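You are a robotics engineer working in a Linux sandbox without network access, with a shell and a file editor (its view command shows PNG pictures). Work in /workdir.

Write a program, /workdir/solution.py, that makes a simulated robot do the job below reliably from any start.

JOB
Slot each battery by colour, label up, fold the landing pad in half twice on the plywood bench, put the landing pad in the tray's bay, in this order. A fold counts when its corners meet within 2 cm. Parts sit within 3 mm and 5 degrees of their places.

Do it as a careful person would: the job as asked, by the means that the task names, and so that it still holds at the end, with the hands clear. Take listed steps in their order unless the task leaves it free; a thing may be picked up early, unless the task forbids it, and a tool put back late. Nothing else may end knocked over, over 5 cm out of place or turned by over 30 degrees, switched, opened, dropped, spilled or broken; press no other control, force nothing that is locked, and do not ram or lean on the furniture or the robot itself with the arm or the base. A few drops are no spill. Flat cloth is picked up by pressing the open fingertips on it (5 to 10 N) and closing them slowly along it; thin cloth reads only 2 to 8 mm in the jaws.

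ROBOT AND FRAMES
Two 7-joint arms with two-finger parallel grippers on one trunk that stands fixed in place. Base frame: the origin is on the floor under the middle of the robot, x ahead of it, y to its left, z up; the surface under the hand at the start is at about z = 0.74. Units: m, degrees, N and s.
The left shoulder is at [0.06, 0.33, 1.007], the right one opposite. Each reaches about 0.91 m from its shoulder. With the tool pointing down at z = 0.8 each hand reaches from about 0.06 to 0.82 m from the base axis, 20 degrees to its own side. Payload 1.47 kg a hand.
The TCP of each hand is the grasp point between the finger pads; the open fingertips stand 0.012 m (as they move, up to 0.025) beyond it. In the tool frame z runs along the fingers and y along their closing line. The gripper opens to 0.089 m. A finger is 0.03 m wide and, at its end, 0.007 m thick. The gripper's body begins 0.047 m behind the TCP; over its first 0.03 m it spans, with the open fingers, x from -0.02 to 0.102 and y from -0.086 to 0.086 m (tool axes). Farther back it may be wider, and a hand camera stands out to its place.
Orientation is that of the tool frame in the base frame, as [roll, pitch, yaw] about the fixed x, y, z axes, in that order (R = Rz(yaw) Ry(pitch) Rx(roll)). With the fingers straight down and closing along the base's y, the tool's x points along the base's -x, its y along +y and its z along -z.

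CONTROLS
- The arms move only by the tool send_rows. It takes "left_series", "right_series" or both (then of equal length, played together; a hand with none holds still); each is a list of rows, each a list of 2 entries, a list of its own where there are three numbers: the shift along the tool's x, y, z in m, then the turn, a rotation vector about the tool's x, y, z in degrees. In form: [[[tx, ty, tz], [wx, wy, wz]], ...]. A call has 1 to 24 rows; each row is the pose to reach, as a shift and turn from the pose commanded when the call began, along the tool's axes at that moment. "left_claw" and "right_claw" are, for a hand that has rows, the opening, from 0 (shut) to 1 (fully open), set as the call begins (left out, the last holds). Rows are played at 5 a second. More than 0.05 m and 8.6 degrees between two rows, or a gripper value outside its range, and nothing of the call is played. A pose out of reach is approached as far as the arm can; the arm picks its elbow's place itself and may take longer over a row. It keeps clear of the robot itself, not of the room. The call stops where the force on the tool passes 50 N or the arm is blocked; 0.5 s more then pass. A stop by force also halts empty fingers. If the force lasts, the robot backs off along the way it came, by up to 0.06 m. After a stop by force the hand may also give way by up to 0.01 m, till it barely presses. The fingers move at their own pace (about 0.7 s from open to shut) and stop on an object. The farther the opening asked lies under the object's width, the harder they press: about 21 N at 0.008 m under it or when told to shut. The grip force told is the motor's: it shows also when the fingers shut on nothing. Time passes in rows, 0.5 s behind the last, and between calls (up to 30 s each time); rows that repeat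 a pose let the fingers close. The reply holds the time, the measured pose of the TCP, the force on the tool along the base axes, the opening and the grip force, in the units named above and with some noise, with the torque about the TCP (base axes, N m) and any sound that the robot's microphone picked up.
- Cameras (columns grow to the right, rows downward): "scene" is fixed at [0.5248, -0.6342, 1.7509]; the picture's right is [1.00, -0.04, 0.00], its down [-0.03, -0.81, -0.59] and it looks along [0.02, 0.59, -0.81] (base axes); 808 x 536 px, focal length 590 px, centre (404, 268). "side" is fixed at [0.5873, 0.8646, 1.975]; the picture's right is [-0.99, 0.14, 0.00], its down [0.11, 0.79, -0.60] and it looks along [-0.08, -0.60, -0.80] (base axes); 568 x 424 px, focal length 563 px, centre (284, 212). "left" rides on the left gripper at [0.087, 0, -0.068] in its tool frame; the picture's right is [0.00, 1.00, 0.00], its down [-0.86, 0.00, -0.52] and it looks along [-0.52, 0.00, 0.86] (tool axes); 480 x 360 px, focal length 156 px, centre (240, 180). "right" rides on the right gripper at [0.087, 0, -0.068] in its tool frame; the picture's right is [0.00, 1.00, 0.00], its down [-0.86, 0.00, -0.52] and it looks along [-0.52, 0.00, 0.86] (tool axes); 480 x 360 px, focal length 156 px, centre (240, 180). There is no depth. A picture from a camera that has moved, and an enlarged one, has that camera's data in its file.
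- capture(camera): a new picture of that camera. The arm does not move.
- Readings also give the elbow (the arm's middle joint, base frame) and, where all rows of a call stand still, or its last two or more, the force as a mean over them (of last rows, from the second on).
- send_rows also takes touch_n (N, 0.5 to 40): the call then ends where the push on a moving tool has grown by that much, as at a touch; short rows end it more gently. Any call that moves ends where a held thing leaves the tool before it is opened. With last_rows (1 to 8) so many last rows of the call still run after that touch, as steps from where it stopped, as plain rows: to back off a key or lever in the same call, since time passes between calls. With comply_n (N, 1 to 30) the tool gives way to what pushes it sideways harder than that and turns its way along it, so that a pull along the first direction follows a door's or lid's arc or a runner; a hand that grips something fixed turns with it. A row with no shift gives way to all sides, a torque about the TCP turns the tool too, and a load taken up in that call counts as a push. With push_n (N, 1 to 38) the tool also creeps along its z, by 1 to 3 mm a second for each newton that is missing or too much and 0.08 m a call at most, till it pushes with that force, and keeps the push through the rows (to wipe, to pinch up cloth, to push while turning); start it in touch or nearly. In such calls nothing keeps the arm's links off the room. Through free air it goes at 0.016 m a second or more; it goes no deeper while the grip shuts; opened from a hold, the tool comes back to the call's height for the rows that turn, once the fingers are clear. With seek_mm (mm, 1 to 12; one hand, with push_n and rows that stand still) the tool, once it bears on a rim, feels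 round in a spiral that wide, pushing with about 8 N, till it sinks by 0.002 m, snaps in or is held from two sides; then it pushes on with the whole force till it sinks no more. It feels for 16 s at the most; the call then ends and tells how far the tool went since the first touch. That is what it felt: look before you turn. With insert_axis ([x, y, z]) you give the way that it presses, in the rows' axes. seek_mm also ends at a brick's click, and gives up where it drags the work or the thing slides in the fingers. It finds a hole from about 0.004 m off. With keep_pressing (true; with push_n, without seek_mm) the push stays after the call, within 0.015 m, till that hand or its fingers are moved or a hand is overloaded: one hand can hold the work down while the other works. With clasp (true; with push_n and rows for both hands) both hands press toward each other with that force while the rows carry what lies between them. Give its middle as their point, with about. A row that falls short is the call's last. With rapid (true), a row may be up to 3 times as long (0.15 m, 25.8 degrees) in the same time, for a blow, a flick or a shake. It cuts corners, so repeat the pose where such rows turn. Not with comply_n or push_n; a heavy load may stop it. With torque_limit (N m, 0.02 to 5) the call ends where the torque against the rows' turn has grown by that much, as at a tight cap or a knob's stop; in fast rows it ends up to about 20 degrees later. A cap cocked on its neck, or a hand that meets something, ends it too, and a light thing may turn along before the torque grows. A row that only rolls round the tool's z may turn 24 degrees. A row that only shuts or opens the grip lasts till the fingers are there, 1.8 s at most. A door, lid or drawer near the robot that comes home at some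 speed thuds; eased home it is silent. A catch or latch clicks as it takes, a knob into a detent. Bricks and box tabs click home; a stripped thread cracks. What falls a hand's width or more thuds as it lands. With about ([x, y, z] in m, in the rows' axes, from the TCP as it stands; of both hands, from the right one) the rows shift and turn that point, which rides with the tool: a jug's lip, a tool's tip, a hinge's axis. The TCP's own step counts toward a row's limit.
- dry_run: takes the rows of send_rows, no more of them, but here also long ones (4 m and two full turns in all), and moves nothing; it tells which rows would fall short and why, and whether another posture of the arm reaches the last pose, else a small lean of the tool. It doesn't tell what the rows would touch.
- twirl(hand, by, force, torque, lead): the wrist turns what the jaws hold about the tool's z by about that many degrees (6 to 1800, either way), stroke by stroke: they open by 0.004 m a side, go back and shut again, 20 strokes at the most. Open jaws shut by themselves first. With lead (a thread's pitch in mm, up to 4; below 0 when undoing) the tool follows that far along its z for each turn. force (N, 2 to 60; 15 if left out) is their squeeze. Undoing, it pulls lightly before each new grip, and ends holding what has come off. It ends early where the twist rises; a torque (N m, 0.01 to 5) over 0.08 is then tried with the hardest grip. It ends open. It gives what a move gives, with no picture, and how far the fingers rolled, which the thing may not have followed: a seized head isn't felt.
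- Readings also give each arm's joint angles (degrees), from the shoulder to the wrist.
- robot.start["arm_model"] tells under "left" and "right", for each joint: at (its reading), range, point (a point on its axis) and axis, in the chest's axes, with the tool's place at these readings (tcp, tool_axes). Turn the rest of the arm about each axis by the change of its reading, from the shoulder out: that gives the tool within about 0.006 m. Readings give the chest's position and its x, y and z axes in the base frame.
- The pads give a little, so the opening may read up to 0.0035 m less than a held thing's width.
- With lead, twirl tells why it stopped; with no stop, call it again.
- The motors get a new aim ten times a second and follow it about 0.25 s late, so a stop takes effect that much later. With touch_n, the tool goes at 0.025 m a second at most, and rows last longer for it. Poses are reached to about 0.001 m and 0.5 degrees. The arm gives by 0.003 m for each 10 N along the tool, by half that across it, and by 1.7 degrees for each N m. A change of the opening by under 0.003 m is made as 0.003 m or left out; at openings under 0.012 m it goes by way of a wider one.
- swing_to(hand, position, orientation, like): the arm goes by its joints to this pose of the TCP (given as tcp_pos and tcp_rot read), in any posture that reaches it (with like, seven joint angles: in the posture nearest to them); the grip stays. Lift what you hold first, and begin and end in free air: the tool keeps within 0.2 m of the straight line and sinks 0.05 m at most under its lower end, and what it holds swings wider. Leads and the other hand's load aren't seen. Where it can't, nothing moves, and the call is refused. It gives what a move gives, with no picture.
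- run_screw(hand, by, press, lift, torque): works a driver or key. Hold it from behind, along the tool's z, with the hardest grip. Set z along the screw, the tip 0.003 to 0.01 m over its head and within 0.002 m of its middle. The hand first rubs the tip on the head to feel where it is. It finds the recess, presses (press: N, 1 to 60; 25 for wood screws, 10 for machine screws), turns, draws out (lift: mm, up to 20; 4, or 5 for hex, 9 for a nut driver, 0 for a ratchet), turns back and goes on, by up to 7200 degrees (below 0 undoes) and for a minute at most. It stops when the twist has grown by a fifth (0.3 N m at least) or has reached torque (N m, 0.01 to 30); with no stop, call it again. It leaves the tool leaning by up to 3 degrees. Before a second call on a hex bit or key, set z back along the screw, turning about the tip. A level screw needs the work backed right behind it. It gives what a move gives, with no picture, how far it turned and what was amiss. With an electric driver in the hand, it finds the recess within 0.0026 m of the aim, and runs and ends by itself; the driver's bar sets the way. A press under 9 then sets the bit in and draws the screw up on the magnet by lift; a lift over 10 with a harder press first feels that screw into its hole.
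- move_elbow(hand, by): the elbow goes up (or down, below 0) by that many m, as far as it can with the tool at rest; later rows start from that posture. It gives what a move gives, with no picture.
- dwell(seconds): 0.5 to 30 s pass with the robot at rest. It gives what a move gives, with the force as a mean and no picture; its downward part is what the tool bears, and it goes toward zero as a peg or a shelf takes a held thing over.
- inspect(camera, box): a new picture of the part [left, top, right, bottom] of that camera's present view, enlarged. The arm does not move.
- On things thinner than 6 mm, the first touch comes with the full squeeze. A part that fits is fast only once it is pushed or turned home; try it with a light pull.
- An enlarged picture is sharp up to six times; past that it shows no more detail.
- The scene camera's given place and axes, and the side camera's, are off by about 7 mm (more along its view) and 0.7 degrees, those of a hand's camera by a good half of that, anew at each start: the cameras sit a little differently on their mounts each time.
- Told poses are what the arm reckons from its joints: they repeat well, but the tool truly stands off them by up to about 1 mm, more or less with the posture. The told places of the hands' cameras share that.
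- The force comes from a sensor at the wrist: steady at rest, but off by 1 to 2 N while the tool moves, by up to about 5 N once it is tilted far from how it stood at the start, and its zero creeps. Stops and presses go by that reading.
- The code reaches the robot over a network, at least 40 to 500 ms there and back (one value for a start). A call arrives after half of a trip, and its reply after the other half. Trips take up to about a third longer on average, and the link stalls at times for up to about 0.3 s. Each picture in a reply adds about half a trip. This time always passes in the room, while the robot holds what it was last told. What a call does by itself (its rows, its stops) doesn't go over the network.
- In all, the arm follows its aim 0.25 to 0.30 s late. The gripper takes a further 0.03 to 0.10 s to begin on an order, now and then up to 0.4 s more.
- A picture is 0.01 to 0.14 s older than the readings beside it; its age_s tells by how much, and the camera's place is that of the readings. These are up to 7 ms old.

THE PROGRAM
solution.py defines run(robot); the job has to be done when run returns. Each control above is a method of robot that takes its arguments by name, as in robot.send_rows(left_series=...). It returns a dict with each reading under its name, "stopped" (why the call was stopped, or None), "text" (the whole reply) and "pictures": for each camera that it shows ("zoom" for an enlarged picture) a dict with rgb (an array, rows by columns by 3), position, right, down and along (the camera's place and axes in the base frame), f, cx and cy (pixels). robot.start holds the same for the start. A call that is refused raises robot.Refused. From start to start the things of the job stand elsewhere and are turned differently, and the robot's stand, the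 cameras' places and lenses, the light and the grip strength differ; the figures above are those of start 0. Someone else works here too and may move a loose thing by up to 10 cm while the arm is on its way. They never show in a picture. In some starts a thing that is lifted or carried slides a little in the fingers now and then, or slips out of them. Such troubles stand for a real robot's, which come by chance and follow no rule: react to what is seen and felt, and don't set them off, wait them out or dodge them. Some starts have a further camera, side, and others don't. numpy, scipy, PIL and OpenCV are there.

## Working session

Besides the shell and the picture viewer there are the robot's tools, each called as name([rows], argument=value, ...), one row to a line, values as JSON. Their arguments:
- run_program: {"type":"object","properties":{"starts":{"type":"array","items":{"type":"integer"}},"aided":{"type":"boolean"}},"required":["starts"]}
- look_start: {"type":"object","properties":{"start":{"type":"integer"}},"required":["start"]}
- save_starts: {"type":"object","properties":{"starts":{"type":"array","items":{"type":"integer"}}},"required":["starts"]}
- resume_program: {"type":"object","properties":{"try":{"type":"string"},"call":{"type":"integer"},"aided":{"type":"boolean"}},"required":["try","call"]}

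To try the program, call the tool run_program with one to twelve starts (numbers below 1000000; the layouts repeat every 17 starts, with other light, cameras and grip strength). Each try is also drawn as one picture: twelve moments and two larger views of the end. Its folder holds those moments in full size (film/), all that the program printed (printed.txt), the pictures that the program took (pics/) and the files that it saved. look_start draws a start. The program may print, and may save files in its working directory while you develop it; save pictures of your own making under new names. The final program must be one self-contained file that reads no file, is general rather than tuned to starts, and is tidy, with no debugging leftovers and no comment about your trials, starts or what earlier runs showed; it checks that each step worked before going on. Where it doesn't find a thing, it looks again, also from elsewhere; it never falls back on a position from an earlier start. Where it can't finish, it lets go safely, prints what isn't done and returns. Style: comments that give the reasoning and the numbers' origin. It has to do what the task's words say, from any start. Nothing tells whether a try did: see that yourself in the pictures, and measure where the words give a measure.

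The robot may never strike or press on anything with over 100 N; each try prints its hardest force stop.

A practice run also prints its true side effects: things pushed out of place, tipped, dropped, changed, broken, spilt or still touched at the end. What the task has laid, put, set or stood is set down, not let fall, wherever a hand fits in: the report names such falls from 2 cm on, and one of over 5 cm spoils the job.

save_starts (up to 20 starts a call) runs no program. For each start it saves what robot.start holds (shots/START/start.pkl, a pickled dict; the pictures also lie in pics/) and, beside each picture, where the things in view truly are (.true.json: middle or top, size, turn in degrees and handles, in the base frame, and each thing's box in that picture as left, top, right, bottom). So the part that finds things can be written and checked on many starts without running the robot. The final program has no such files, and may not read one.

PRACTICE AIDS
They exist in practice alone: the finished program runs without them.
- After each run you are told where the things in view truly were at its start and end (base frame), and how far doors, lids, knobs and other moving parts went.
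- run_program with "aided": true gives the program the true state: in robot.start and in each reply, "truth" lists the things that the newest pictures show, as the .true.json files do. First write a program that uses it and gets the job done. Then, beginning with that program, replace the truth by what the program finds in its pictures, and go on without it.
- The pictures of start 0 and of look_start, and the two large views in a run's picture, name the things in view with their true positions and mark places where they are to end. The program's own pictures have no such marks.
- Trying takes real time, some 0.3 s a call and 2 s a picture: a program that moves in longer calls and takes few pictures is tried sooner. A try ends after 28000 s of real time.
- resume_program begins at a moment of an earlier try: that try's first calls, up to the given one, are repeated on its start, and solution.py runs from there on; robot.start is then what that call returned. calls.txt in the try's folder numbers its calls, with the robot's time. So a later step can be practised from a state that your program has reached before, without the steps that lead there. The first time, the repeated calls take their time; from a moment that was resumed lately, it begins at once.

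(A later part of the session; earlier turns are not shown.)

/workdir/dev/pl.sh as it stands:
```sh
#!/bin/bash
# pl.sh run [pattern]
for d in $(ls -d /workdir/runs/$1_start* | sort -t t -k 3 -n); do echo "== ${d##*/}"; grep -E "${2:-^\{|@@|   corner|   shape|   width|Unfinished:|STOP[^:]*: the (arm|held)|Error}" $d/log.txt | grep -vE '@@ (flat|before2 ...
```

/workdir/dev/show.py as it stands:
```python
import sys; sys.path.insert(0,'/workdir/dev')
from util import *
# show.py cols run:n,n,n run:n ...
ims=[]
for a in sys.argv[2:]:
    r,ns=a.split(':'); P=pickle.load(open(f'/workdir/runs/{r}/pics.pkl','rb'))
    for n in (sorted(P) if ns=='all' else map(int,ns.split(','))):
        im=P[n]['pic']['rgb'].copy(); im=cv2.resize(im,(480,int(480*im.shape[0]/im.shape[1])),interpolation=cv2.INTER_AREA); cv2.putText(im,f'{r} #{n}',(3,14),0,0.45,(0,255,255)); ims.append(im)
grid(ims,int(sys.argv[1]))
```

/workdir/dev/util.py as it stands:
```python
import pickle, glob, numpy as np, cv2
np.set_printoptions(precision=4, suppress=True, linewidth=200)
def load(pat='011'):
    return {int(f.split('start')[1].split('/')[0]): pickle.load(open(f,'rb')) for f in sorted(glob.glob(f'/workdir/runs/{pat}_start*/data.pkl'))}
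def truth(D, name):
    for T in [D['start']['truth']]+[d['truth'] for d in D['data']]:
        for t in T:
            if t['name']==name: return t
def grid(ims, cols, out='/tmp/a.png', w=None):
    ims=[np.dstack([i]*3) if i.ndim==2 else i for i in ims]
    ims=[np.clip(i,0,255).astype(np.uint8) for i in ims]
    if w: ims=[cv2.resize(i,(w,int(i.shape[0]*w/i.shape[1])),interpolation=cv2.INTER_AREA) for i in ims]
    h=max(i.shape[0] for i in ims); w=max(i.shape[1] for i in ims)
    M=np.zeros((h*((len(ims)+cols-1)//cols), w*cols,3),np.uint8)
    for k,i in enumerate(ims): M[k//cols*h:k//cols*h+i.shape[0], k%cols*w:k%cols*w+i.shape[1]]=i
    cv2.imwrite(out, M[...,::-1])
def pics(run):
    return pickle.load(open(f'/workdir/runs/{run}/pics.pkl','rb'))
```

```bash
cd /workdir; cat src/d_packs.py; cat dev/y0.py dev/k.py dev/wrap.py dev/trace.py; cat dev/ps.sh
```

```text
# ---------------------------------------------------------------- the packs

Tray = namedtuple("Tray", "pose chromas")
Grip = namedtuple("Grip", "hand pose width")

HOVER = BENCH + 0.11    # the fingertips clear a slotted pack by 4 cm; the camera sees 33 deg aslant
GRIP_BELOW_TOP = 0.016  # a slotted pack stands 19 mm out of the foam
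CARRY_FLOOR = TRAY_RIM + 0.007   # a carried pack's underside: low, so that a slip does no harm
LANE_X = -0.075         # in the tray's frame: bare bench between the tray and the robot
# Places of the right camera, 0.3 m over the packs, that between them see all the bench aslant.
SURVEY = [(0.42, -0.03), (0.42, 0.17), (0.42, -0.3), (0.6, 0.05), (0.58, 0.22), (0.62, -0.25),
          (0.3, 0.0)]


def find_tray(arms):
    """Find the colour strips, and calibrate the right camera on them."""
    for xy in ((0.56, -0.25), (0.52, -0.45), (0.52, -0.05)):
        arms.swing("right", hand_pose(xy, 1.02, -180))
        hits = STRIPS.search(arms.look("right"), np.array(xy), 0.35, [FOAM], range(-42, 43, 3),
                             cell=0.002)
        if not hits:
            continue
        stations = [camera_at(point_on(hits[0], *offset), yaw) for offset, yaw in (
            ((0, -0.06, 0.27), -270), ((0.02, 0, 0.19), -180), ((0.03, 0.15, 0.15), -90),
            ((0, 0.06, 0.27), -90))]
        pose = calibrate(arms, "right", STRIPS, hits[0], stations, (0.04, 0.16))
        if pose is not None:
            view = arms.look("right")
            return Tray(pose, [chroma(view.colour(pose, (-0.005, 0.005), (y - 0.02, y + 0.02)))
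                               for y in SLOT_Y])
    raise Unfinished("I can't find the tray")


def survey(arms, tray, wanted, near=None):
    """Look from place after place till the wanted packs are seen: {slot: label pose}."""
    spots = SURVEY if near is None else [near[:2] + (-0.08, 0.12), near[:2] + (0.05, 0.15)] + SURVEY
    found = {}
    for x, y in spots:
        station = within_reach("right", camera_at(np.array([x, y, BENCH + 0.33]), -90))
        arms.travel("right", station, HOVER, opening=FULL_OPENING)
        view = arms.look("right")
        for pack in packs_in(view, view.place[:2] + (0.1, -0.08), 0.25, tray.chromas):
            found.setdefault(pack.slot, pack.label)
        if set(wanted) <= set(found):
            break
    return {slot: found[slot] for slot in wanted if slot in found}


def calibrate_left(arms, labels):
    """Calibrate the left camera on the label that is nearest to it. True if that worked."""
    label = min(labels.values(), key=lambda pose: np.linalg.norm(pose[:2] - SHOULDER["left"]))
    stations = [camera_at(label[:3] + (-0.1, -0.04, 0.2), 90)]
    stations += [hand_pose(label, HOVER, yaw) for yaw in (90, 180, 270)]
    arms.park("right")
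    done = calibrate(arms, "left", LABEL, label, stations, 0.05) is not None
    arms.park("left")
    return done


def outside(points, pose, xs, ys):
    """How far the nearest of some points lies outside a rectangle in the frame of a pose."""
    x, y, _ = ((points - pose[:3]) @ axes_of(np.r_[pose[:4], 0]).T).T
    return np.maximum(np.maximum(xs[0] - x, x - xs[1]), np.maximum(ys[0] - y, y - ys[1])).min()


def finger_room(grip, tray, others):
    """The gap between the open fingers (30 by 7 mm) and the tray or the other packs."""
    half = grip.width / 2 + 0.007
    corners = [(x, y, TIP) for x in (-0.015, 0, 0.015) for y in (-half - 0.007, -half, half, half + 0.007)]
    points = grip.pose[:3] + attitude(grip.pose).apply(corners)
    gaps = [outside(points, np.r_[middle_of(label), label[3:]], (-0.031, 0.031), (-0.017, 0.017))
            for label in others]
    if grip.pose[2] - TIP < FOAM:
        gaps.append(outside(points, tray.pose, TRAY_X, TRAY_Y))
    return min(gaps, default=1.0)


def grips_on(label):
    """All grips on a pack. The first is the one for slotting: right hand, upright, across it.

    The others only serve to bring it nearer: by its ends, with the left hand, or leaning round
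    the jaws' closing line, which keeps the pads flat on the pack and adds up to 0.14 m of reach.
    """
    top = middle_of(label)
    for lean, hand, turn in product((0, 20, 35), ("right", "left"), (0, 180, 90, 270)):
        yaw = 90 * SIDE[hand] + wrapped(label[3] - 90, 180) + SIDE[hand] * turn
        yaw = SIDE[hand] * (SIDE[hand] * yaw % 360)
        if abs(yaw) < 300:
            pose = hand_pose(top, 0, yaw, leaning(lean, yaw + 180))
            pose[:3] = top - (0, 0, GRIP_BELOW_TOP) - attitude(pose).apply([0, 0, TIP])
            yield Grip(hand, pose, PACK[0] if turn % 180 else PACK[1])


def choose_grip(label, tray, others):
    """The first grip within reach that has room for the fingers, and its place in that order."""
    grips = [(rank, grip) for rank, grip in enumerate(grips_on(label))
             if overreach(grip.hand, grip.pose) < 0]
    if not grips:
        raise Unfinished("a pack lies out of reach")
    return max(grips, key=lambda item: (min(finger_room(item[1], tray, others), 0.001), -item[0]))


def look_closely(arms, tray, slot, label):
    """The label's exact pose, seen from the right hand hovering over it; None if it is gone."""
    yaw = -90 + wrapped(label[3] - 90, 180)
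    station = hand_pose(middle_of(label), HOVER + label[2] - BENCH - PACK[2], yaw)
    if overreach("right", station) > 0:
        station = within_reach("right", hand_pose(station, station[2] + 0.03, -90))
    arms.travel("right", station, HOVER, opening=0.048)
    view = arms.look("right", label, 0.06)
    for pack in packs_in(view, label, 0.04, tray.chromas, (BENCH, POCKET_FLOOR, FOAM)):
        if pack.slot == slot:
            pose, support, _ = LABEL.fit(view, pack.label, (0, 1, 2, 3, 4))
            if abs(pose[2] - BENCH - PACK[2]) < 0.003:
                pose, support, _ = LABEL.fit(view, np.r_[pose[:2], BENCH + PACK[2], pose[3], 0])
            return pose if support >= 10 else None
    return None


def take(arms, grip):
    """Lower the open fingers round a pack and shut them. True if they hold its width."""
    hand, above = grip.hand, at_height(grip.pose, grip.pose[2] + 0.03)
    arms.travel(hand, above, max(HOVER, above[2]), opening=grip.width + 0.014)
    if not arms.move(hand, grip.pose, grip.pose, touch_n=4):
        arms.set_opening(hand, 0)
        if abs(arms.width(hand) - grip.width) < 0.004:
            return True
    let_go(arms, hand, grip.width)
    return False


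def let_go(arms, hand, width):
    arms.set_opening(hand, width + 0.011)
    arms.move(hand, at_height(arms.aims[hand], max(HOVER, arms.aims[hand][2] + 0.03)))


def set_down(arms, grip):
    """Lower the held pack till the bench takes it, and let go."""
    if arms.width(grip.hand) > 0.02:
        arms.move(grip.hand, at_height(arms.aims[grip.hand], BENCH + 0.035), step=0.005, touch_n=3)
    let_go(arms, grip.hand, grip.width)


def bring_nearer(arms, tray, grip, label):
    """Move a pack that is awkward to take onto the lane. Returns where it should be now."""
    spot = point_on(tray.pose, LANE_X - 0.02, TRAY_Y[1])
    if grip.hand == "left":
        spot[1] = max(spot[1], -0.15)
        arms.park("right")
    if take(arms, grip):
        high = at_height(grip.pose, grip.pose[2] + POCKET_FLOOR + PACK[2] + 0.008 - (label[2] - PACK[2]))
        there = high + np.r_[spot[:2] - middle_of(label)[:2], np.zeros(4)]
        arms.move(grip.hand, high, np.r_[there[0], high[1:]], there, step=0.03)
        label = label + np.r_[arms.pose(grip.hand)[:2] - grip.pose[:2], np.zeros(3)]
        label[2] = BENCH + PACK[2]
        set_down(arms, grip)
    if grip.hand == "left":
        arms.park("left")
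    return label


def seated(tray_pose, slot, floor=POCKET_FLOOR):
    """The label's pose when the pack is on this floor at its pocket, readable from the robot."""
    pocket = point_on(tray_pose, POCKET_X, SLOT_Y[slot] - LABEL_OFFSET)
    return np.r_[pocket[:2], floor + PACK[2], tray_pose[3] - 90, 0]


class Held:
    """A pack in the right hand. The jaws square and centre it; the hover told the rest."""

    def __init__(self, arms, label):
        self.arms, pose = arms, arms.pose("right")
        self.turn = round((label[3] - pose[3]) / 180) * 180
        self.offset = attitude(pose).inv().apply(label[:3] - pose[:3]) * (1, 0, 1)

    def label(self):
        pose = self.arms.pose("right")
        return np.r_[pose[:3] + attitude(pose).apply(self.offset), pose[3] + self.turn, 0]

    def hand_for(self, label):
        pose = hand_pose(label, label[2], (label[3] - self.turn) % 360 - 360)
        pose[:3] -= attitude(pose).apply(self.offset)
        return pose

    def look(self):
        """A view of the pack and what is below it; None if it has slid or is gone."""
        if self.arms.width("right") < 0.02:
            return None
        expected = self.label()
        view = self.arms.look("right", expected, 0.06)
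        seen, support, _ = LABEL.fit(view, expected, (0, 1), (0.003, 0.002, 0.0015))
        along, across, _ = attitude(self.arms.pose("right")).inv().apply(seen[:3] - expected[:3])
        if support < 8 or abs(along) > 0.0015 or abs(across) > 0.002:
            return None
        # Sideways it can't have moved: that is the camera's own error, which the strips share.
        self.offset[1] += across
        return view


def carry_and_insert(arms, tray, slot, held):
    """Carry the held pack along the lane and lower it into its pocket. True if it went in."""
    over = held.hand_for(seated(tray.pose, slot, CARRY_FLOOR))
    lane = hand_pose(point_on(tray.pose, LANE_X, SLOT_Y[slot]), over[2], over[3])
    start = at_height(arms.aims["right"], max(over[2], arms.aims["right"][2] + 0.02))
    corner = hand_pose((lane[0], start[1]), start[2], lane[3])
    if arms.move("right", start, corner, lane, step=0.03) or held.look() is None:
        return False
    top = held.hand_for(seated(tray.pose, slot, FOAM + 0.005))
    stopped = arms.move("right", over, top, step=0.03)
    for _ in range(3):
        view = None if stopped else held.look()
        if view is None:
            break
        # Strips seen more aslant than 42 degrees are partly behind the fingers.
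        pose, support, _ = STRIPS.fit(view, tray.pose, (0, 1), cone=42)
        if support < 5:
            break
        top = held.hand_for(seated(pose, slot, FOAM + 0.005))
        bottom = held.hand_for(seated(pose, slot))
        arms.move("right", top, top)
        arms.move("right", at_height(bottom, bottom[2] - 0.003), step=0.003, touch_n=3)
        if arms.pose("right")[2] < bottom[2] + 0.004:
            let_go(arms, "right", PACK[1])
            return True
        stopped = arms.move("right", top)
    if arms.width("right") > 0.02:
        high = over[2] + 0.015
        arms.move("right", at_height(arms.aims["right"], high), at_height(lane, high), step=0.03)
    return False


def is_slotted(tray, slot, label):
    """Within 2.5 mm and 4 degrees of its place, a little inside what the job allows."""
    goal = seated(tray.pose, slot)
    return (label is not None and abs(wrapped(label[3] - goal[3], 180)) < 4 and abs(label[4]) < 4
            and np.abs(middle_of(label) - middle_of(goal)).max() < 0.0025)


def refind_tray(arms, tray):
    """The tray as it stands now: it is light, and a touch can shift it."""
    arms.travel("right", camera_at(point_on(tray.pose, -0.02, 0.1, 0.22), -90), HOVER)
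    view = arms.look("right", tray.pose, (0.1, 0.2))
    hits = STRIPS.search(view, tray.pose, 0.12, [FOAM], tray.pose[3] + np.arange(-30, 31, 2),
                         cell=0.0015)
    return tray._replace(pose=STRIPS.fit(view, hits[0])[0]) if hits else find_tray(arms)


def slot_one(arms, tray, slot, labels):
    """One try at one pack. Updates labels with where it was last seen; True once it is in."""
    label = look_closely(arms, tray, slot, labels[slot])
    if label is None:
        labels.update(survey(arms, tray, [slot], labels[slot]))
        return False
    labels[slot] = label
    if is_slotted(tray, slot, label):
        return True
    rank, grip = choose_grip(label, tray, [labels[k] for k in labels if k != slot])
    if rank > 0 or abs(label[4]) > 2:
        labels[slot] = bring_nearer(arms, tray, grip, label)
    elif take(arms, grip):
        held = Held(arms, label)
        if carry_and_insert(arms, tray, slot, held):
            labels[slot] = seated(tray.pose, slot)
            return is_slotted(tray, slot, look_closely(arms, tray, slot, labels[slot]))
        labels[slot] = np.r_[held.label()[:2], BENCH + PACK[2], held.label()[3:]]
        set_down(arms, grip)
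    return False


def slot_packs(arms, tray):
    """Slot all four packs, the nearest first so that none is carried over another."""
    slots = range(len(SLOT_Y))
    for _ in range(3):
        labels = survey(arms, tray, slots)
        if labels and calibrate_left(arms, labels):
            break
    else:
        raise Unfinished("I can't make out the packs")
    todo = list(slots)
    for _ in range(30):
        if not todo:
            return tray
        labels.update(survey(arms, tray, [k for k in todo if k not in labels]) if set(todo) - set(labels) else {})
        seen = [k for k in todo if k in labels]
        if not seen:
            break
        slot = min(seen, key=lambda k: labels[k][0])
        if slot_one(arms, tray, slot, labels):
            todo.remove(slot)
        else:
            tray = refind_tray(arms, tray)
    raise Unfinished(f"{len(todo)} of the packs aren't in their slots")


def padlog(arms, tag, cam='scene'):
    if 'truth' not in PROXY.start: return
    arms.robot.capture(camera=cam)
    t = true('landing')
    if t is None: log('@@', tag, 'none'); return
    C = np.array(t['own_corners'])
    D = lambda a, b, n=3: round(1000 * np.linalg.norm((C[a] - C[b])[:n]))
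    turn = SKEW if D(2, 3) > 100 or C[3, 1] > 0.15 else 45 + np.degrees(np.arctan2(*(np.array(t['centre'][:2]) - C[:, :2].mean(axis=0))[::-1]))
    r = lambda v: (1000 * np.r_[frame(turn) @ v[:2], v[2]]).round().astype(int).tolist()
    mm = lambda p: (p * 1000).round().astype(int).tolist()
    if D(2, 3) > 100: log('@@', tag, 'R', r(C[1] - C[2]), 'L', r(C[0] - C[3]), 'C2', mm(C[2]), 'C3', mm(C[3]))
    else: log('@@', tag, *[f'C{k} {r(C[k] - C[3])}' for k in (0, 1, 2)], 'MAX', max(D(a, b) for a in range(4) for b in range(4)), 'xy', max(D(a, b, 2) for a in range(4) for b in range(4)), 'C3', mm(C[3]), 'open', t['lies_open'], 'top', t['top_z'])
    return C
def _after(name, tag=None):
    if name not in globals(): return
    f = globals()[name]
    def w(arms, *a, **k):
        if name == 'pat': padlog(arms, 'prepat')
        r = f(arms, *a, **k)
        if tag: padlog(arms, tag)
        return r
    globals()[name] = w
for _n, _t in dict(fold_toward_robot='F1', fold_to_left='F2', slide='SL', pat=None, lay_in_bay='BAY').items(): _after(_n, _t)
_pinch = pinch
def pinch(arms, poses, *a, **k):
    _pinch(arms, poses, *a, **k); log('@@ w', *[round(1000 * arms.width(h), 1) for h in poses])
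_has = has_shape
def has_shape(o, size):
    r = _has(o, size); log('   shape', o.middle, o.size, round(o.turn, 1), round(o.area / np.prod(o.size), 3), r); return r
_be = bench_edge
def bench_edge(arms):
    r = _be(arms); log('@@ edge', round(r * 1000, 1)); return r
def quick(robot):
    arms, start = resumed(robot)
    arms.swing("left", hand_pose((0.36, 0.45), 1.0, 90)); arms.swing("right", hand_pose((0.36, -0.35), 1.0, -90))
    t = true('grey')['centre']
    return arms, start, Tray(np.array([t[0] - 0.164, t[1], FOAM, 0, 0]), None)
def corners_now(arms, cam='left'):
    arms.robot.capture(camera=cam); return np.array(true('landing')['own_corners'])
def joints(arms, tag):
    log('@@ J', tag, *[(np.round(arms.reply[h + '_joint angles']).astype(int).tolist(), ((arms.pose(h) - arms.aims[h]) * [1e3, 1e3, 1e3, 1, 1, 1]).round().astype(int).tolist()) for h in SIDE], arms.reply['stopped'])
def jaws(arms, hand='left', r=0.04):
    p = arms.pose(hand)
    arms.look(hand, p[:3] + attitude(p).apply([0.015, 0, 0.018]), r)
def side_view(arms, xy, hand='left', r=0.035):
    d, n = frame(SKEW)
    arms.travel(hand, hand_pose(xy - 0.02 * d, 0.80, SKEW, leaning(32, SKEW)), 0.85, opening=FULL_OPENING)
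    arms.look(hand, np.r_[xy, 0.748], r)
def note(arms, tag, a=None):
    if 'truth' not in PROXY.start: log('@@', tag, a); return
    mm = lambda p: (np.array(p) * 1000).round().astype(int).tolist()
    if tag == 'draped':
        C = corners_now(arms, 'left'); log('@@ drape err', mm(a[0] - C[3, :2]), mm(a[1] - C[2, :2]), 'len', mm(np.linalg.norm(a[0] - a[1])), 'turn', round(turn_of(*a)), mm(a[1]))
    elif tag == 'jut': log('@@ jut', mm(a))
    else: padlog(arms, tag, 'right')
_scoop = scoop_up
def scoop_up(arms, hold, jut):
    r = _scoop(arms, hold, jut); log('@@ sw', round(1000 * arms.width(hold.hand), 1), r); return r
_ld = look_down
def look_down(*a, **k):
    o = _ld(*a, **k); log('   shape', o.middle, o.size, round(o.turn, 1), round(o.area / np.prod(o.size), 3)); return o
KNOWN = [([0.646, -0.225], 21, {'left': [-0.0014, 0.0023, -0.003, 0.0515, -0.0955, -0.287], 'right': [0.0025, -0.0006, -0.0004, 0.643, -0.1038, 0.0307], 'scene': [0.0, 0.0, 0.0, 0.0, 0.0, 0.0]}), ([0.621, -0.187], 18, {'left': [-0.0008, 0.0004, -0.0022, 0.1914, -0.1512, 0.41], 'right': [0.0009, 0.0024, 0.01, 0.1438, -0.1806, -0.1316], 'scene': [0.0, 0.0, 0.0, 0.0, 0.0, 0.0]}), ([0.656, -0.137], 27, {'left': [-0.0, -0.0013, 0.0092, 0.3508, -0.1342, 0.0451], 'right': [-0.0016, -0.0024, -0.0041, -0.0153, -0.1267, 0.256], 'scene': [0.0, 0.0, 0.0, 0.0, 0.0, 0.0]}), ([0.628, -0.166], 26, {'left': [0.0043, 0.0033, 0.0032, 0.5757, -0.2583, -0.1058], 'right': [-0.0016, -0.0001, 0.0018, 0.2049, -0.2499, -0.0151], 'scene': [0.0, 0.0, 0.0, 0.0, 0.0, 0.0]}), ([0.632, -0.166], 22, {'left': [0.0019, 0.002, 0.0033, 0.8674, -0.2291, -0.0953], 'right': [0.0007, 0.0043, 0.0063, 0.4351, -0.0892, 0.3081], 'scene': [0.0, 0.0, 0.0, 0.0, 0.0, 0.0]}), ([0.635, -0.203], 23, {'left': [0.0008, 0.0028, 0.0014, -0.0814, -0.1843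, -0.118], 'right': [0.0041, 0.0002, -0.0015, 0.2811, -0.324, 0.3959], 'scene': [0.0, 0.0, 0.0, 0.0, 0.0, 0.0]}), ([0.624, -0.235], 33, {'left': [0.0049, 0.0001, -0.0012, 0.0151, -0.1709, -0.3779], 'right': [-0.0027, -0.0012, -0.0051, 0.0977, -0.2125, 0.2446], 'scene': [0.0, 0.0, 0.0, 0.0, 0.0, 0.0]}), ([0.667, -0.139], 31, {'left': [-0.0037, -0.0007, 0.0004, -0.0938, -0.1683, -0.1658], 'right': [-0.0021, -0.0011, 0.0041, -0.1201, -0.2799, 0.156], 'scene': [0.0, 0.0, 0.0, 0.0, 0.0, 0.0]})]

def resumed(robot):
    arms = Arms(robot); robot.capture(camera='scene')
    g = true('green')['centre'][:2]
    _, start, m = min(KNOWN, key=lambda r: np.linalg.norm(np.subtract(r[0], g)))
    arms.mounts = {k: np.array(v) for k, v in m.items()}
    PROXY.start['truth'] = PROXY.truth
    return arms, start



# ======================= dev wrapper (not part of the final program)
import pickle as _pk, traceback as _tb, builtins as _bi
np.set_printoptions(precision=4, suppress=True, linewidth=220)
_LOG = open('log.txt', 'w')
def log(*a):
    _bi.print(*a, file=_LOG); _LOG.flush()
class _Proxy:
    def __init__(s, robot):
        s._r = robot; s.start = dict(robot.start); s.Refused = robot.Refused; s.n = 0; s.pics = {}; s.truth = robot.start.get('truth')
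    def __getattr__(s, name):
        def call(**kw):
            import sys
            f = sys._getframe(1); chain = []
            while f and f.f_code.co_name != 'run' and len(chain) < 8:
                chain.append(f.f_code.co_name); f = f.f_back
            r = getattr(s._r, name)(**kw); s.n += 1
            if 'truth' in r: s.truth = r['truth']
            where = '<'.join(c for c in chain if c not in ('play', 'go', 'move', 'travel', 'w', 'slot_one', 'slot_packs'))
            if r.get('pictures'):
                for k, p in r['pictures'].items(): s.pics[s.n] = dict(pic=p, cam=kw.get('camera'), truth=r.get('truth'), where=where)
                log(f'#{s.n} {name} {kw} [{where}]')
            elif 'time_s' in r:
                hs = [h for h in ('left', 'right') if h+'_series' in kw or kw.get('hand') == h]
                opt = {k: (round(v, 2) if isinstance(v, float) else v) for k, v in kw.items() if not k.endswith('series') and k not in ('like', 'position', 'orientation', 'hand')}
                log(f"#{s.n} {r['time_s']} {name if name != 'send_rows' else ''} [{where}] {opt}", *[f"{h[0]}: {r[h+'_tcp_pos']} {r[h+'_tcp_rot']} F{r[h+'_ft_force']} w{r[h+'_grip_width']}/{r[h+'_finger_force']}" for h in hs], ('STOP ' + str(r['stopped'])[11:75]) if r['stopped'] else '', r.get('sound', '') or '')
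                if 'sound' in r['text']: log('      SOUND', [t for t in r['text'].split(chr(10)) if 'sound' in t])
            return r
        return call
def true(name):
    for t in PROXY.truth or []:
        if t['name'].startswith(name): return t
_run = run
def run(robot):
    global PROXY
    PROXY = _Proxy(robot)
    try:
        (DEV if 'DEV' in globals() else _run)(PROXY)
    except BaseException:
        log(_tb.format_exc()); _bi.print(_tb.format_exc()[-150:])
    finally:
        _pk.dump(PROXY.pics, open('pics.pkl', 'wb'))
def _short(v):
    if isinstance(v, View): return 'View'
    if isinstance(v, np.ndarray): return str(v) if v.size < 30 else f'arr{v.shape}'
    if isinstance(v, (Arms,)): return ''
    if isinstance(v, dict): return '{'+', '.join(f'{k}: {_short(x)}' for k, x in v.items())+'}'
    if type(v).__name__ == 'Tray': return 'Tray'+_short(v.pose)
    if isinstance(v, (list, tuple)): return '('+', '.join(_short(x) for x in v[:8])+')'
    if isinstance(v, float): return f'{v:.4f}'
    return str(v)[:80]
def _trace(name, owner=None):
    g = globals()
    if owner is None and name not in g: return
    f = getattr(owner, name) if owner else g[name]
    def w(*a, **k):
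        r = f(*a, **k); log('  >>', name, _short(r)); return r
    w.__name__ = name
    setattr(owner, name, w) if owner else g.__setitem__(name, w)
for _n in TRACE if 'TRACE' in globals() else ('find_tray survey calibrate look_closely choose_grip take bring_nearer carry_and_insert is_slotted refind_tray'.split()): _trace(_n)
if 'TRACE' not in globals():
    _fit = Mark.fit
    def _fit2(self, view, pose, *a, **k):
        r = _fit(self, view, pose, *a, **k); log('     fit', 'L' if self is LABEL else 'S', (r[0]-pose)*[1e3,1e3,1e3,1,1], r[1]); return r
    Mark.fit = _fit2
#!/bin/bash
# compact pad summary
W=400 /workdir/dev/pl.sh $1 "${2:-@@|Unfinished:|STOP[^:]*: the (arm|held)|STOP.*passed its|Error|Refused}" | sed -E 's/ open [0-9.]+//; s/@@ //' | cut -c1-130 | awk '/^==/{printf "\n%s ",$2; next} NF{printf "| %s ", $0}'; echo
```

```bash
cd /workdir; ls runs | tail -12; grep -n -B3 -A3 "STOP" runs/088_8/log.txt 2>/dev/null | grep -A3 -B3 "slide" | cut -c1-260; ls runs/088_8
```

```text
086_start33
087_start33
088_start0
088_start10
088_start12
088_start14
088_start15
088_start16
088_start3
088_start5
088_start7
088_start8ls: cannot access 'runs/088_8': No such file or directory
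```

```bash
cd /workdir; dev/ps.sh 088 | sed -E 's/ C[23] \[[0-9]{3},[-0-9]+,7[0-9]+\]//g; s/\| SL [^|]*//g' | sed -E 's/, /,/g' | cut -c1-900
```

```text
088_start0 | edge 220.5 | w 3.2 4.1 | drape err [2,-4] [4,0] len 331 turn -30 [256,-22] | prepat R [9,0,1] L [8,1,0] | prepat R [9,0,1] L [2,1,0] | F1 R [-1,1,0] L [2,1,0] | jut 22 | sw 2.0 True | w 6.4 | prepat C0 [-1,1,0] C1 [6,4,6] C2 [7,0,7] MAX 10 xy 8 top 0.771 | F2 C0 [-1,2,1] C1 [6,4,5] C2 [7,0,6] MAX 9 xy 8 top 0.771 | jut 18 | sw 3.2 True | prepat C0 [-2,0,0] C1 [5,0,8] C2 [5,-4,10] MAX 13 xy 8 top 0.773 | BAY C0 [-2,0,0] C1 [5,0,7] C2 [5,-4,8] MAX 11 xy 8 top 0.773 
088_start3 | edge 222.5 | w 4.4 4.8 | drape err [2,-2] [6,0] len 330 turn -29 [258,-25] | prepat R [12,2,1] L [8,0,1] | prepat R [12,2,1] L [0,0,1] | F1 R [3,2,1] L [0,0,1] | jut 22 | sw 2.1 True | w 3.6 | prepat C0 [-3,1,0] C1 [4,0,6] C2 [5,-1,7] MAX 11 xy 8 top 0.766 | F2 C0 [-3,1,0] C1 [4,0,6] C2 [5,-1,6] MAX 10 xy 8 top 0.766 | jut 20 | sw 3.2 True | prepat C0 [-2,0,0] C1 [4,-1,7] C2 [4,-6,7] MAX 11 xy 8 top 0.769 | BAY C0 [-2,0,0] C1 [3,-1,7] C2 [4,-6,7] MAX 11 xy 8 top 0.769 
088_start5 | edge 220.5 | w 4.1 3.6 | drape err [1,-4] [4,-1] len 331 turn -30 [258,-25] | prepat R [8,1,2] L [6,0,1] | prepat R [8,1,2] L [-3,-2,0] | F1 R [6,0,1] L [-3,-2,0] | jut 20 | sw 2.0 True | w 5.2 | prepat C0 [-3,-1,0] C1 [6,1,5] C2 [2,-3,6] MAX 11 xy 9 top 0.767 | F2 C0 [-4,-1,0] C1 [5,2,5] C2 [1,-3,5] MAX 10 xy 9 top 0.766 | jut 18 | sw 3.2 True | prepat C0 [-4,0,0] C1 [4,-1,6] C2 [1,-7,7] MAX 11 xy 9 top 0.772 | BAY C0 [-4,0,0] C1 [3,-1,6] C2 [0,-7,6] MAX 10 xy 8 top 0.772 
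088_start7 | #78 112.8  [carry_and_insert] {} r: [0.4324,-0.0117,0.8245] [179.8,0.0,90.1] F[-0.4,-0.1,-0.1] w0.0/22.7 STOP row 10 (right hand): | edge 221.5 | w 2.4 4.1 | drape err [2,-1] [4,-2] len 333 turn -30 [259,-24] | prepat R [8,1,1] L [9,2,1] | prepat R [8,1,1] L [3,3,0] | F1 R [-2,3,0] L [3,3,0] | jut 21 | sw 1.9 True | w 5.9 | prepat C0 [-2,3,1] C1 [6,4,7] C2 [6,1,8] MAX 10 xy 8 top 0.766 | F2 C0 [0,2,1] C1 [6,4,6] C2 [6,1,7] MAX 9 xy 7 top 0.766 | jut 16 | sw 3.2 True | prepat C0 [-2,1,1] C1 [5,2,8] C2 [5,-3,9] MAX 11 xy 8 top 0.77 | BAY C0 [-1,1,1] C1 [5,2,8] C2 [5,-3,8] MAX 10 xy 7 top 0.77 
088_start8 | edge 220.5 | w 3.5 3.2 | drape err [-1,-3] [5,0] len 330 turn -30 [258,-22] | prepat R [8,1,2] L [5,-1,1] | prepat R [8,1,2] L [0,-1,0] | F1 R [3,1,1] L [0,-1,0] | jut 20 | sw 2.0 True | w 3.5 | prepat C0 [-3,-1,0] C1 [0,2,5] C2 [0,-1,7] MAX 8 xy 4 top 0.766 | F2 C0 [-4,-1,0] C1 [0,2,5] C2 [0,-1,6] MAX 7 xy 5 top 0.766 | #213 333.9  [slide<take_corners<lay_in_bay] {} r: [0.2893,-0.0013,0.8029] [179.9,0.2,89.6] F[0.0,-0.1,-0.2] w0.0789/0.0 STOP row 3 | jut 23 | sw 3.2 True | prepat C0 [-1,-4,1] C1 [-1,-2,6] C2 [-3,-8,7] MAX 11 xy 9 top 0.768 | BAY C0 [-1,-4,1] C1 [-1,-2,5] C2 [-3,-8,6] MAX 10 xy 9 top 0.768 
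088_start10 | edge 221.5 | w 4.4 2.0 | drape err [2,-3] [6,0] len 331 turn -28 [268,-40] | prepat R [8,8,1] L [7,-5,16] | prepat R [8,8,1] L [-1,3,6] | F1 R [5,7,1] L [-1,3,6] | jut 23 | sw 2.4 True | w 6.4 | prepat C0 [-3,3,5] C1 [6,1,10] C2 [6,1,17] MAX 18 xy 9 top 0.77 | F2 C0 [-3,3,5] C1 [9,-1,10] C2 [6,1,12] MAX 14 xy 12 top 0.77 | jut 16 | sw 3.3 True | prepat C0 [0,1,11] C1 [13,-6,10] C2 [8,-7,13] MAX 17 xy 15 top 0.773 | BAY C0 [-1,1,9] C1 [12,-7,10] C2 [7,-8,12] MAX 17 xy 15 top 0.773 
088_start12 | #43 76.6  [bring_nearer] {} l: [0.4606,0.1056,0.8394] [-179.8,0.0,-71.5] F[0.1,-0.6,0.0] w0.0/22.8 STOP row 8 (left hand): the hel | #64 113.9  [carry_and_insert] {} r: [0.4796,-0.1038,0.8256] [179.8,-0.4,90.0] F[0.1,0.0,-0.2] w0.0/23.1 STOP row 14 (right hand):  | #103 162.3  [carry_and_insert] {} r: [0.479,-0.0957,0.824] [180.0,0.0,89.8] F[0.0,-0.1,-0.1] w0.0/22.7 STOP row 10 (right hand): t | edge 268.5 | w 3.2 2.4 | drape err [-2,-4] [2,0] len 330 turn -29 [306,-27] | prepat R [5,-1,1] L [4,0,1] | prepat R [5,-1,1] L [-2,-1,0] | F1 R [1,0,1] L [-2,0,0] | jut 23 | sw 2.1 True | w 3.5 | prepat C0 [-5,1,0] C1 [2,5,5] C2 [3,-1,5] MAX 10 xy 8 top 0.768 | F2 C0 [-5,1,0] C1 [2,5,5] C2 [2,-1,5] MAX 9 xy 8 top 0.768 | jut 21 | sw 3.2 True | prepat C0 [-6,2,0] C1 [2,2,6] C2 [4,-8,6] MAX 15 xy 14 top 0.773 | BAY C0 [-6,2,0] C1 [2,2,6] C2 [4,-8,6] MAX 15 xy 14 top 0.773 
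088_start14 | edge 219.5 | w 2.3 3.2 | drape err [1,-1] [1,-1] len 333 turn -31 [253,-21] | prepat R [8,2,3] L [4,-7,14] | prepat R [8,2,3] L [2,-1,6] | F1 R [5,1,1] L [2,-1,6] | jut 22 | sw 2.1 True | w 6.1 | prepat C0 [-3,-2,4] C1 [7,3,3] C2 [6,-1,8] MAX 11 xy 11 top 0.766 | F2 C0 [-2,-1,4] C1 [7,3,3] C2 [6,-1,7] MAX 10 xy 10 top 0.766 | #226 346.9  [slide<take_corners<lay_in_bay] {} r: [0.2888,-0.0003,0.8022] [179.8,0.3,89.8] F[0.5,-0.1,-0.4] w0.0788/0.0 STOP row 3 | jut 19 | sw 3.2 True | prepat C0 [-5,2,4] C1 [6,5,4] C2 [5,-4,7] MAX 12 xy 12 top 0.77 | BAY C0 [-5,2,4] C1 [6,5,4] C2 [6,-4,6] MAX 13 xy 13 top 0.77 
088_start15 | edge 219.5 | w 4.0 3.6 | drape err [3,-3] [5,0] len 330 turn -30 [256,-22] | prepat R [20,2,1] L [7,0,1] | prepat R [20,2,1] L [0,0,1] | F1 R [19,2,1] L [0,0,1] | jut 25 | jut 19 | sw 9.6 True | w 5.2 | prepat C0 [-4,-1,0] C1 [12,-13,7] C2 [3,-7,13] MAX 21 xy 20 top 0.773 | F2 C0 [-3,-2,0] C1 [12,-14,4] C2 [1,-6,8] MAX 20 xy 20 top 0.773 | jut 22 | sw 3.2 True | prepat C0 [-1,-1,1] C1 [19,-17,6] C2 [6,-12,11] MAX 26 xy 25 top 0.797 | BAY C0 [-1,-1,1] C1 [18,-17,4] C2 [5,-12,8] MAX 25 xy 25 top 0.797 
088_start16 | edge 221.5 | w 4.8 4.1 | drape err [-1,-5] [5,2] len 325 turn -30 [258,-22] | prepat R [16,2,1] L [6,0,1] | prepat R [16,2,1] L [-1,0,0] | F1 R [15,3,1] L [-1,0,0] | jut 26 | jut 21 | sw 2.4 True | w 6.1 | prepat C0 [-6,0,0] C1 [9,-3,12] C2 [1,-5,16] MAX 19 xy 15 top 0.77 | F2 C0 [-7,0,0] C1 [10,-3,10] C2 [-1,-4,12] MAX 20 xy 17 top 0.77 | jut 27 | jut 19 | sw 3.1 True | prepat C0 [-5,1,0] C1 [0,1,6] C2 [-7,-13,6] MAX 16 xy 15 top 0.774 | BAY C0 [-5,0,0] C1 [0,0,5] C2 [-6,-13,6] MAX 16 xy 14 top 0.774 
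```

```bash
cd /workdir; ls runs/088_start8; grep -n "#21[0-4] " runs/088_start8/log.txt | cut -c1-300; cat dev/pv.py | head -40; cat dev/zz.sh
```

```text
calls.txt
film
film.png
log.txt
pics
pics.pkl
printed.txt
solution.py
291:#210 327.4  [slide<take_corners<lay_in_bay] {} r: [0.3999, 0.1582, 0.7595] [180.0, 0.1, 10.0] F[0.3, 0.2, 0.2] w0.0803/0.0  
292:#211 329.3  [press<slide<take_corners<lay_in_bay] {'push_n': 5, 'right_claw': 0.9} r: [0.3998, 0.1588, 0.7559] [180.0, 0.0, 9.8] F[-0.6, -0.1, 6.1] w0.0867/6.1  
293:#212 332.8  [slide<take_corners<lay_in_bay] {'push_n': 5} r: [0.2904, 0.0008, 0.7583] [179.7, 0.1, 89.6] F[1.9, 0.2, 4.6] w0.0795/1.3  
294:#213 333.9  [slide<take_corners<lay_in_bay] {} r: [0.2893, -0.0013, 0.8029] [179.9, 0.2, 89.6] F[0.0, -0.1, -0.2] w0.0789/0.0 STOP row 3 (right hand): the held thing left the tool; the commanded  
295:#214 capture {'camera': 'scene'} [padlog<take_corners<lay_in_bay]
import sys,re; sys.path.insert(0,'/workdir/dev')
from util import *
exec(open('/workdir/src/a_head.py').read()+open('/workdir/src/b_vision.py').read())
# pv.py cols run regex which starts... : plan views of the pad
cols,run,rx,which=int(sys.argv[1]),sys.argv[2],sys.argv[3],sys.argv[4]
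ims=[]
for s in sys.argv[5:]:
    r=f'{run}_start{s}'; P=pics(r); ns=[n for n in sorted(P) if re.search(rx,P[n]['where'])]
    for k in (range(len(ns)) if which=='all' else map(int,which.split(','))):
        if not -len(ns)<=k<len(ns): ims.append(np.zeros((250,250,3))); continue
        n=ns[k]; v=View(P[n]['pic'],np.zeros(6),np.ones(3))
        T=[t for t in P[n]['truth'] or [] if t['name'].startswith('landing')]
        if T: c=T[0]['centre']; w=0.2 if T[0]['lies_open']>0.4 else 0.135
        else: c=v.place+[0.0,0,0]; w=0.22
        rgb=v.plan(np.array([c[0],c[1],0.745,0,0]),(-w,w),(-w,w),w/125)[0]
        im=np.nan_to_num(rgb)[::-1,::-1].astype(np.uint8).copy(); cv2.putText(im,f'{r} #{n}',(3,14),0,0.45,(0,255,255)); ims.append(im)
grid(ims,cols)
#!/bin/bash
# zz.sh run cols regex starts...: enlarged pictures of several starts
cd /workdir; r=$1; c=$2; re=$3; shift 3; a=""
for s in "$@"; do d=${r}_start$s; a="$a $d:$(grep inspect runs/$d/log.txt | grep -E "$re" | sed -E 's/#([0-9]+).*/\1/' | paste -sd,)"; done
python dev/show.py $c $a
```

```bash
cd /workdir; grep -E "capture|inspect" runs/088_start15/log.txt | sed -n '/near_corners/,$p' | cut -c1-170 | head -40; cat dev/show.py
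```

```text
#140 capture {'camera': 'left'} [look<near_corners<take_near_corners<fold_toward_robot]
#146 capture {'camera': 'scene'} [padlog<take_near_corners<fold_toward_robot]
#148 capture {'camera': 'left'} [look<near_corners<take_near_corners<fold_toward_robot]
#150 capture {'camera': 'left'} [look<corner_near<take_near_corners<fold_toward_robot]
#151 inspect {'camera': 'left', 'box': [183, 123, 292, 205]} [look<corner_near<take_near_corners<fold_toward_robot]
#152 capture {'camera': 'right'} [look<corner_near<take_near_corners<fold_toward_robot]
#153 inspect {'camera': 'right', 'box': [187, 132, 290, 210]} [look<corner_near<take_near_corners<fold_toward_robot]
#166 capture {'camera': 'left'} [look<drape<fold_toward_robot]
#167 capture {'camera': 'right'} [look<drape<fold_toward_robot]
#168 capture {'camera': 'left'} [corners_now<note<drape<fold_toward_robot]
#174 capture {'camera': 'scene'} [padlog<fold_toward_robot]
#179 capture {'camera': 'scene'} [padlog<fold_toward_robot]
#184 capture {'camera': 'left'} [look<look_down<look_down<fold_toward_robot]
#185 capture {'camera': 'scene'} [padlog]
#191 capture {'camera': 'scene'} [padlog<take_corners<fold_to_left]
#193 capture {'camera': 'left'} [look<look_down<look_down<take_corners<fold_to_left]
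#195 capture {'camera': 'left'} [look<corner_near<take_corners<fold_to_left]
#196 inspect {'camera': 'left', 'box': [129, 128, 273, 236]} [look<corner_near<take_corners<fold_to_left]
#203 capture {'camera': 'scene'} [padlog<take_corners<fold_to_left]
#205 capture {'camera': 'left'} [look<look_down<look_down<take_corners<fold_to_left]
#207 capture {'camera': 'left'} [look<corner_near<take_corners<fold_to_left]
#208 inspect {'camera': 'left', 'box': [133, 125, 278, 234]} [look<corner_near<take_corners<fold_to_left]
#215 capture {'camera': 'left'} [look<shows_cloth<scoop_up<scoop_up<take_corners<fold_to_left]
#216 inspect {'camera': 'left', 'box': [67, 137, 233, 261]} [look<shows_cloth<scoop_up<scoop_up<take_corners<fold_to_left]
#219 capture {'camera': 'right'} [look<corner_near<fold_to_left]
#220 inspect {'camera': 'right', 'box': [172, 96, 326, 211]} [look<corner_near<fold_to_left]
#231 capture {'camera': 'left'} [look<corner_near<fold_to_left]
#232 inspect {'camera': 'left', 'box': [300, 106, 465, 229]} [look<corner_near<fold_to_left]
#241 capture {'camera': 'scene'} [padlog<fold_to_left]
#247 capture {'camera': 'left'} [look<look_down<look_down<fold_to_left]
#249 capture {'camera': 'scene'} [padlog]
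#251 capture {'camera': 'right'} [look<refind_tray]
#252 inspect {'camera': 'right', 'box': [74, 0, 450, 281]} [look<refind_tray]
#258 capture {'camera': 'scene'} [padlog<take_corners<lay_in_bay]
#260 capture {'camera': 'right'} [look<look_down<look_down<take_corners<lay_in_bay]
#262 capture {'camera': 'right'} [look<corner_near<take_corners<lay_in_bay]
#263 inspect {'camera': 'right', 'box': [118, 136, 265, 247]} [look<corner_near<take_corners<lay_in_bay]
#270 capture {'camera': 'right'} [look<shows_cloth<scoop_up<scoop_up<take_corners<lay_in_bay]
#271 inspect {'camera': 'right', 'box': [61, 139, 232, 268]} [look<shows_cloth<scoop_up<scoop_up<take_corners<lay_in_bay]
#280 capture {'camera': 'right'} [look<look_down<look_down<lay_in_bay]
import sys; sys.path.insert(0,'/workdir/dev')
from util import *
# show.py cols run:n,n,n run:n ...
ims=[]
for a in sys.argv[2:]:
    r,ns=a.split(':'); P=pickle.load(open(f'/workdir/runs/{r}/pics.pkl','rb'))
    for n in (sorted(P) if ns=='all' else map(int,ns.split(','))):
        im=P[n]['pic']['rgb'].copy(); im=cv2.resize(im,(480,int(480*im.shape[0]/im.shape[1])),interpolation=cv2.INTER_AREA); cv2.putText(im,f'{r} #{n}',(3,14),0,0.45,(0,255,255)); ims.append(im)
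grid(ims,int(sys.argv[1]))
```

```bash
cd /workdir; rm -f /tmp/a.png; python dev/show.py 3 088_start15:153,184,196,208,263,280
```

```text
(no output)
```

View /tmp/a.png

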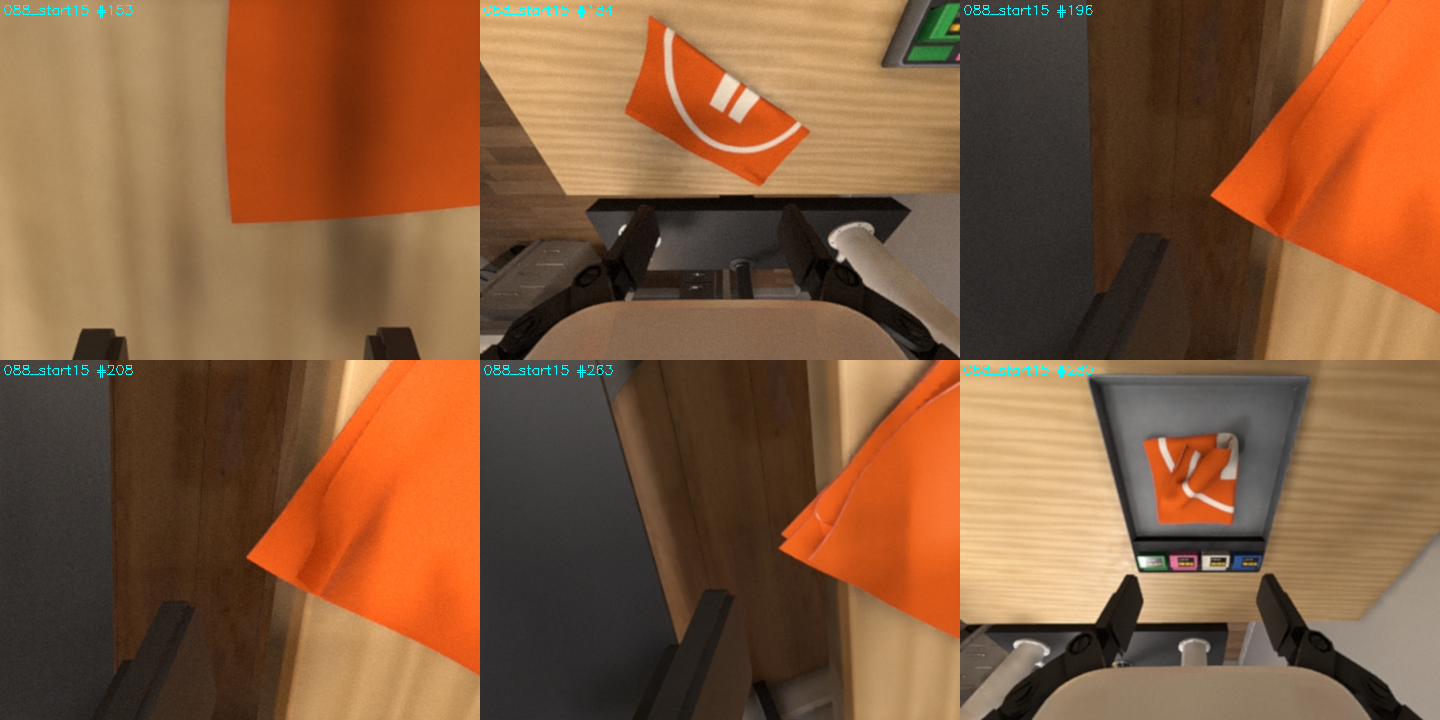

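```bash
cd /workdir; cp src/e_pad.py dev/e_pad_v8.txt; for s in 0 3 5 7 8 10 12 14 15 16; do echo -n "$s: "; grep "shape" runs/088_start$s/log.txt | sed -E 's/ +shape \[[^]]*\] //' | tr -s ' ' | paste -sd'|'; done; cat dev/e_pad_edge1.txt | sed -n '/def near_corners/,/def fold_to_left/p' | grep -v "^$" | head -150
```

```text
0: [0.1674 0.3405] -31.1 0.981|[0.1717 0.3435] -33.3 0.976|[0.1703 0.1737] -37.3 0.956|[0.1723 0.1717] -44.6 0.964|[0.1713 0.1681] -3.0 0.943|[0.1698 0.1683] -3.4 0.952
3: [0.1674 0.3414] -30.4 0.975|[0.1727 0.342 ] -33.8 0.974|[0.1717 0.1683] -36.5 0.967|[0.1708 0.1708] -45.0 0.967|[0.1692 0.1665] -0.9 0.945|[0.1699 0.1976] -0.5 0.913
5: [0.1674 0.3439] -30.7 0.977|[0.1717 0.3411] -34.1 0.982|[0.1716 0.1727] -36.6 0.959|[0.1718 0.1708] -45.0 0.969|[0.1718 0.1674] -1.3 0.929|[0.1703 0.1676] -1.7 0.934
7: [0.1675 0.3418] -31.4 0.977|[0.1717 0.344 ] -33.9 0.975|[0.1732 0.1737] -36.4 0.946|[0.1738 0.1719] 44.5 0.962|[0.165 0.1686] -2.8 0.938|[0.1653 0.1687] -2.9 0.936
8: [0.1666 0.3416] -30.9 0.976|[0.1707 0.3414] -33.3 0.982|[0.1725 0.1735] -35.2 0.949|[0.1717 0.1729] 43.0 0.96|[0.1709 0.1683] -3.9 0.923|[0.1701 0.1698] -5.3 0.92
10: [0.1639 0.3498] -30.5 0.971|[0.169 0.3432] -34.8 0.985|[0.1743 0.1724] -34.8 0.955|[0.1729 0.1729] 45.0 0.966|[0.1671 0.1657] 0.7 0.934|[0.1671 0.1657] 0.7 0.975
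12: [0.1671 0.3408] -30.5 0.976|[0.1702 0.3416] -33.7 0.981|[0.1727 0.1692] -36.5 0.96|[0.1718 0.1718] -45.0 0.963|[0.1698 0.1702] 0.7 0.985|[0.1712 0.1702] 1.1 0.984
14: [0.1668 0.3406] -31.7 0.978|[0.1708 0.3413] -33.8 0.978|[0.174 0.1698] -36.9 0.974|[0.1717 0.1707] 43.0 0.973|[0.171 0.168] 0.0 0.953|[0.171 0.1695] 0.0 0.956
15: [0.1664 0.3419] -30.5 0.976|[0.1708 0.341 ] -33.4 0.98|[0.1725 0.3403] -32.6 0.973|[0.168 0.1698] -35.2 0.968|[0.1699 0.171 ] 44.6 0.956|[0.1697 0.1645] 2.5 0.933|[0.1701 0.1647] 3.0 0.931
16: [0.1662 0.3421] -31.1 0.979|[0.1713 0.3423] -33.9 0.98|[0.1731 0.3413] -33.3 0.969|[0.169 0.1723] -35.8 0.961|[0.1742 0.1729] 42.4 0.951|[0.1718 0.1739] -45.0 0.963|[0.1728 0.1728] 1.8 0.951|[0.1723 0.1729] 1.4 0.951
```

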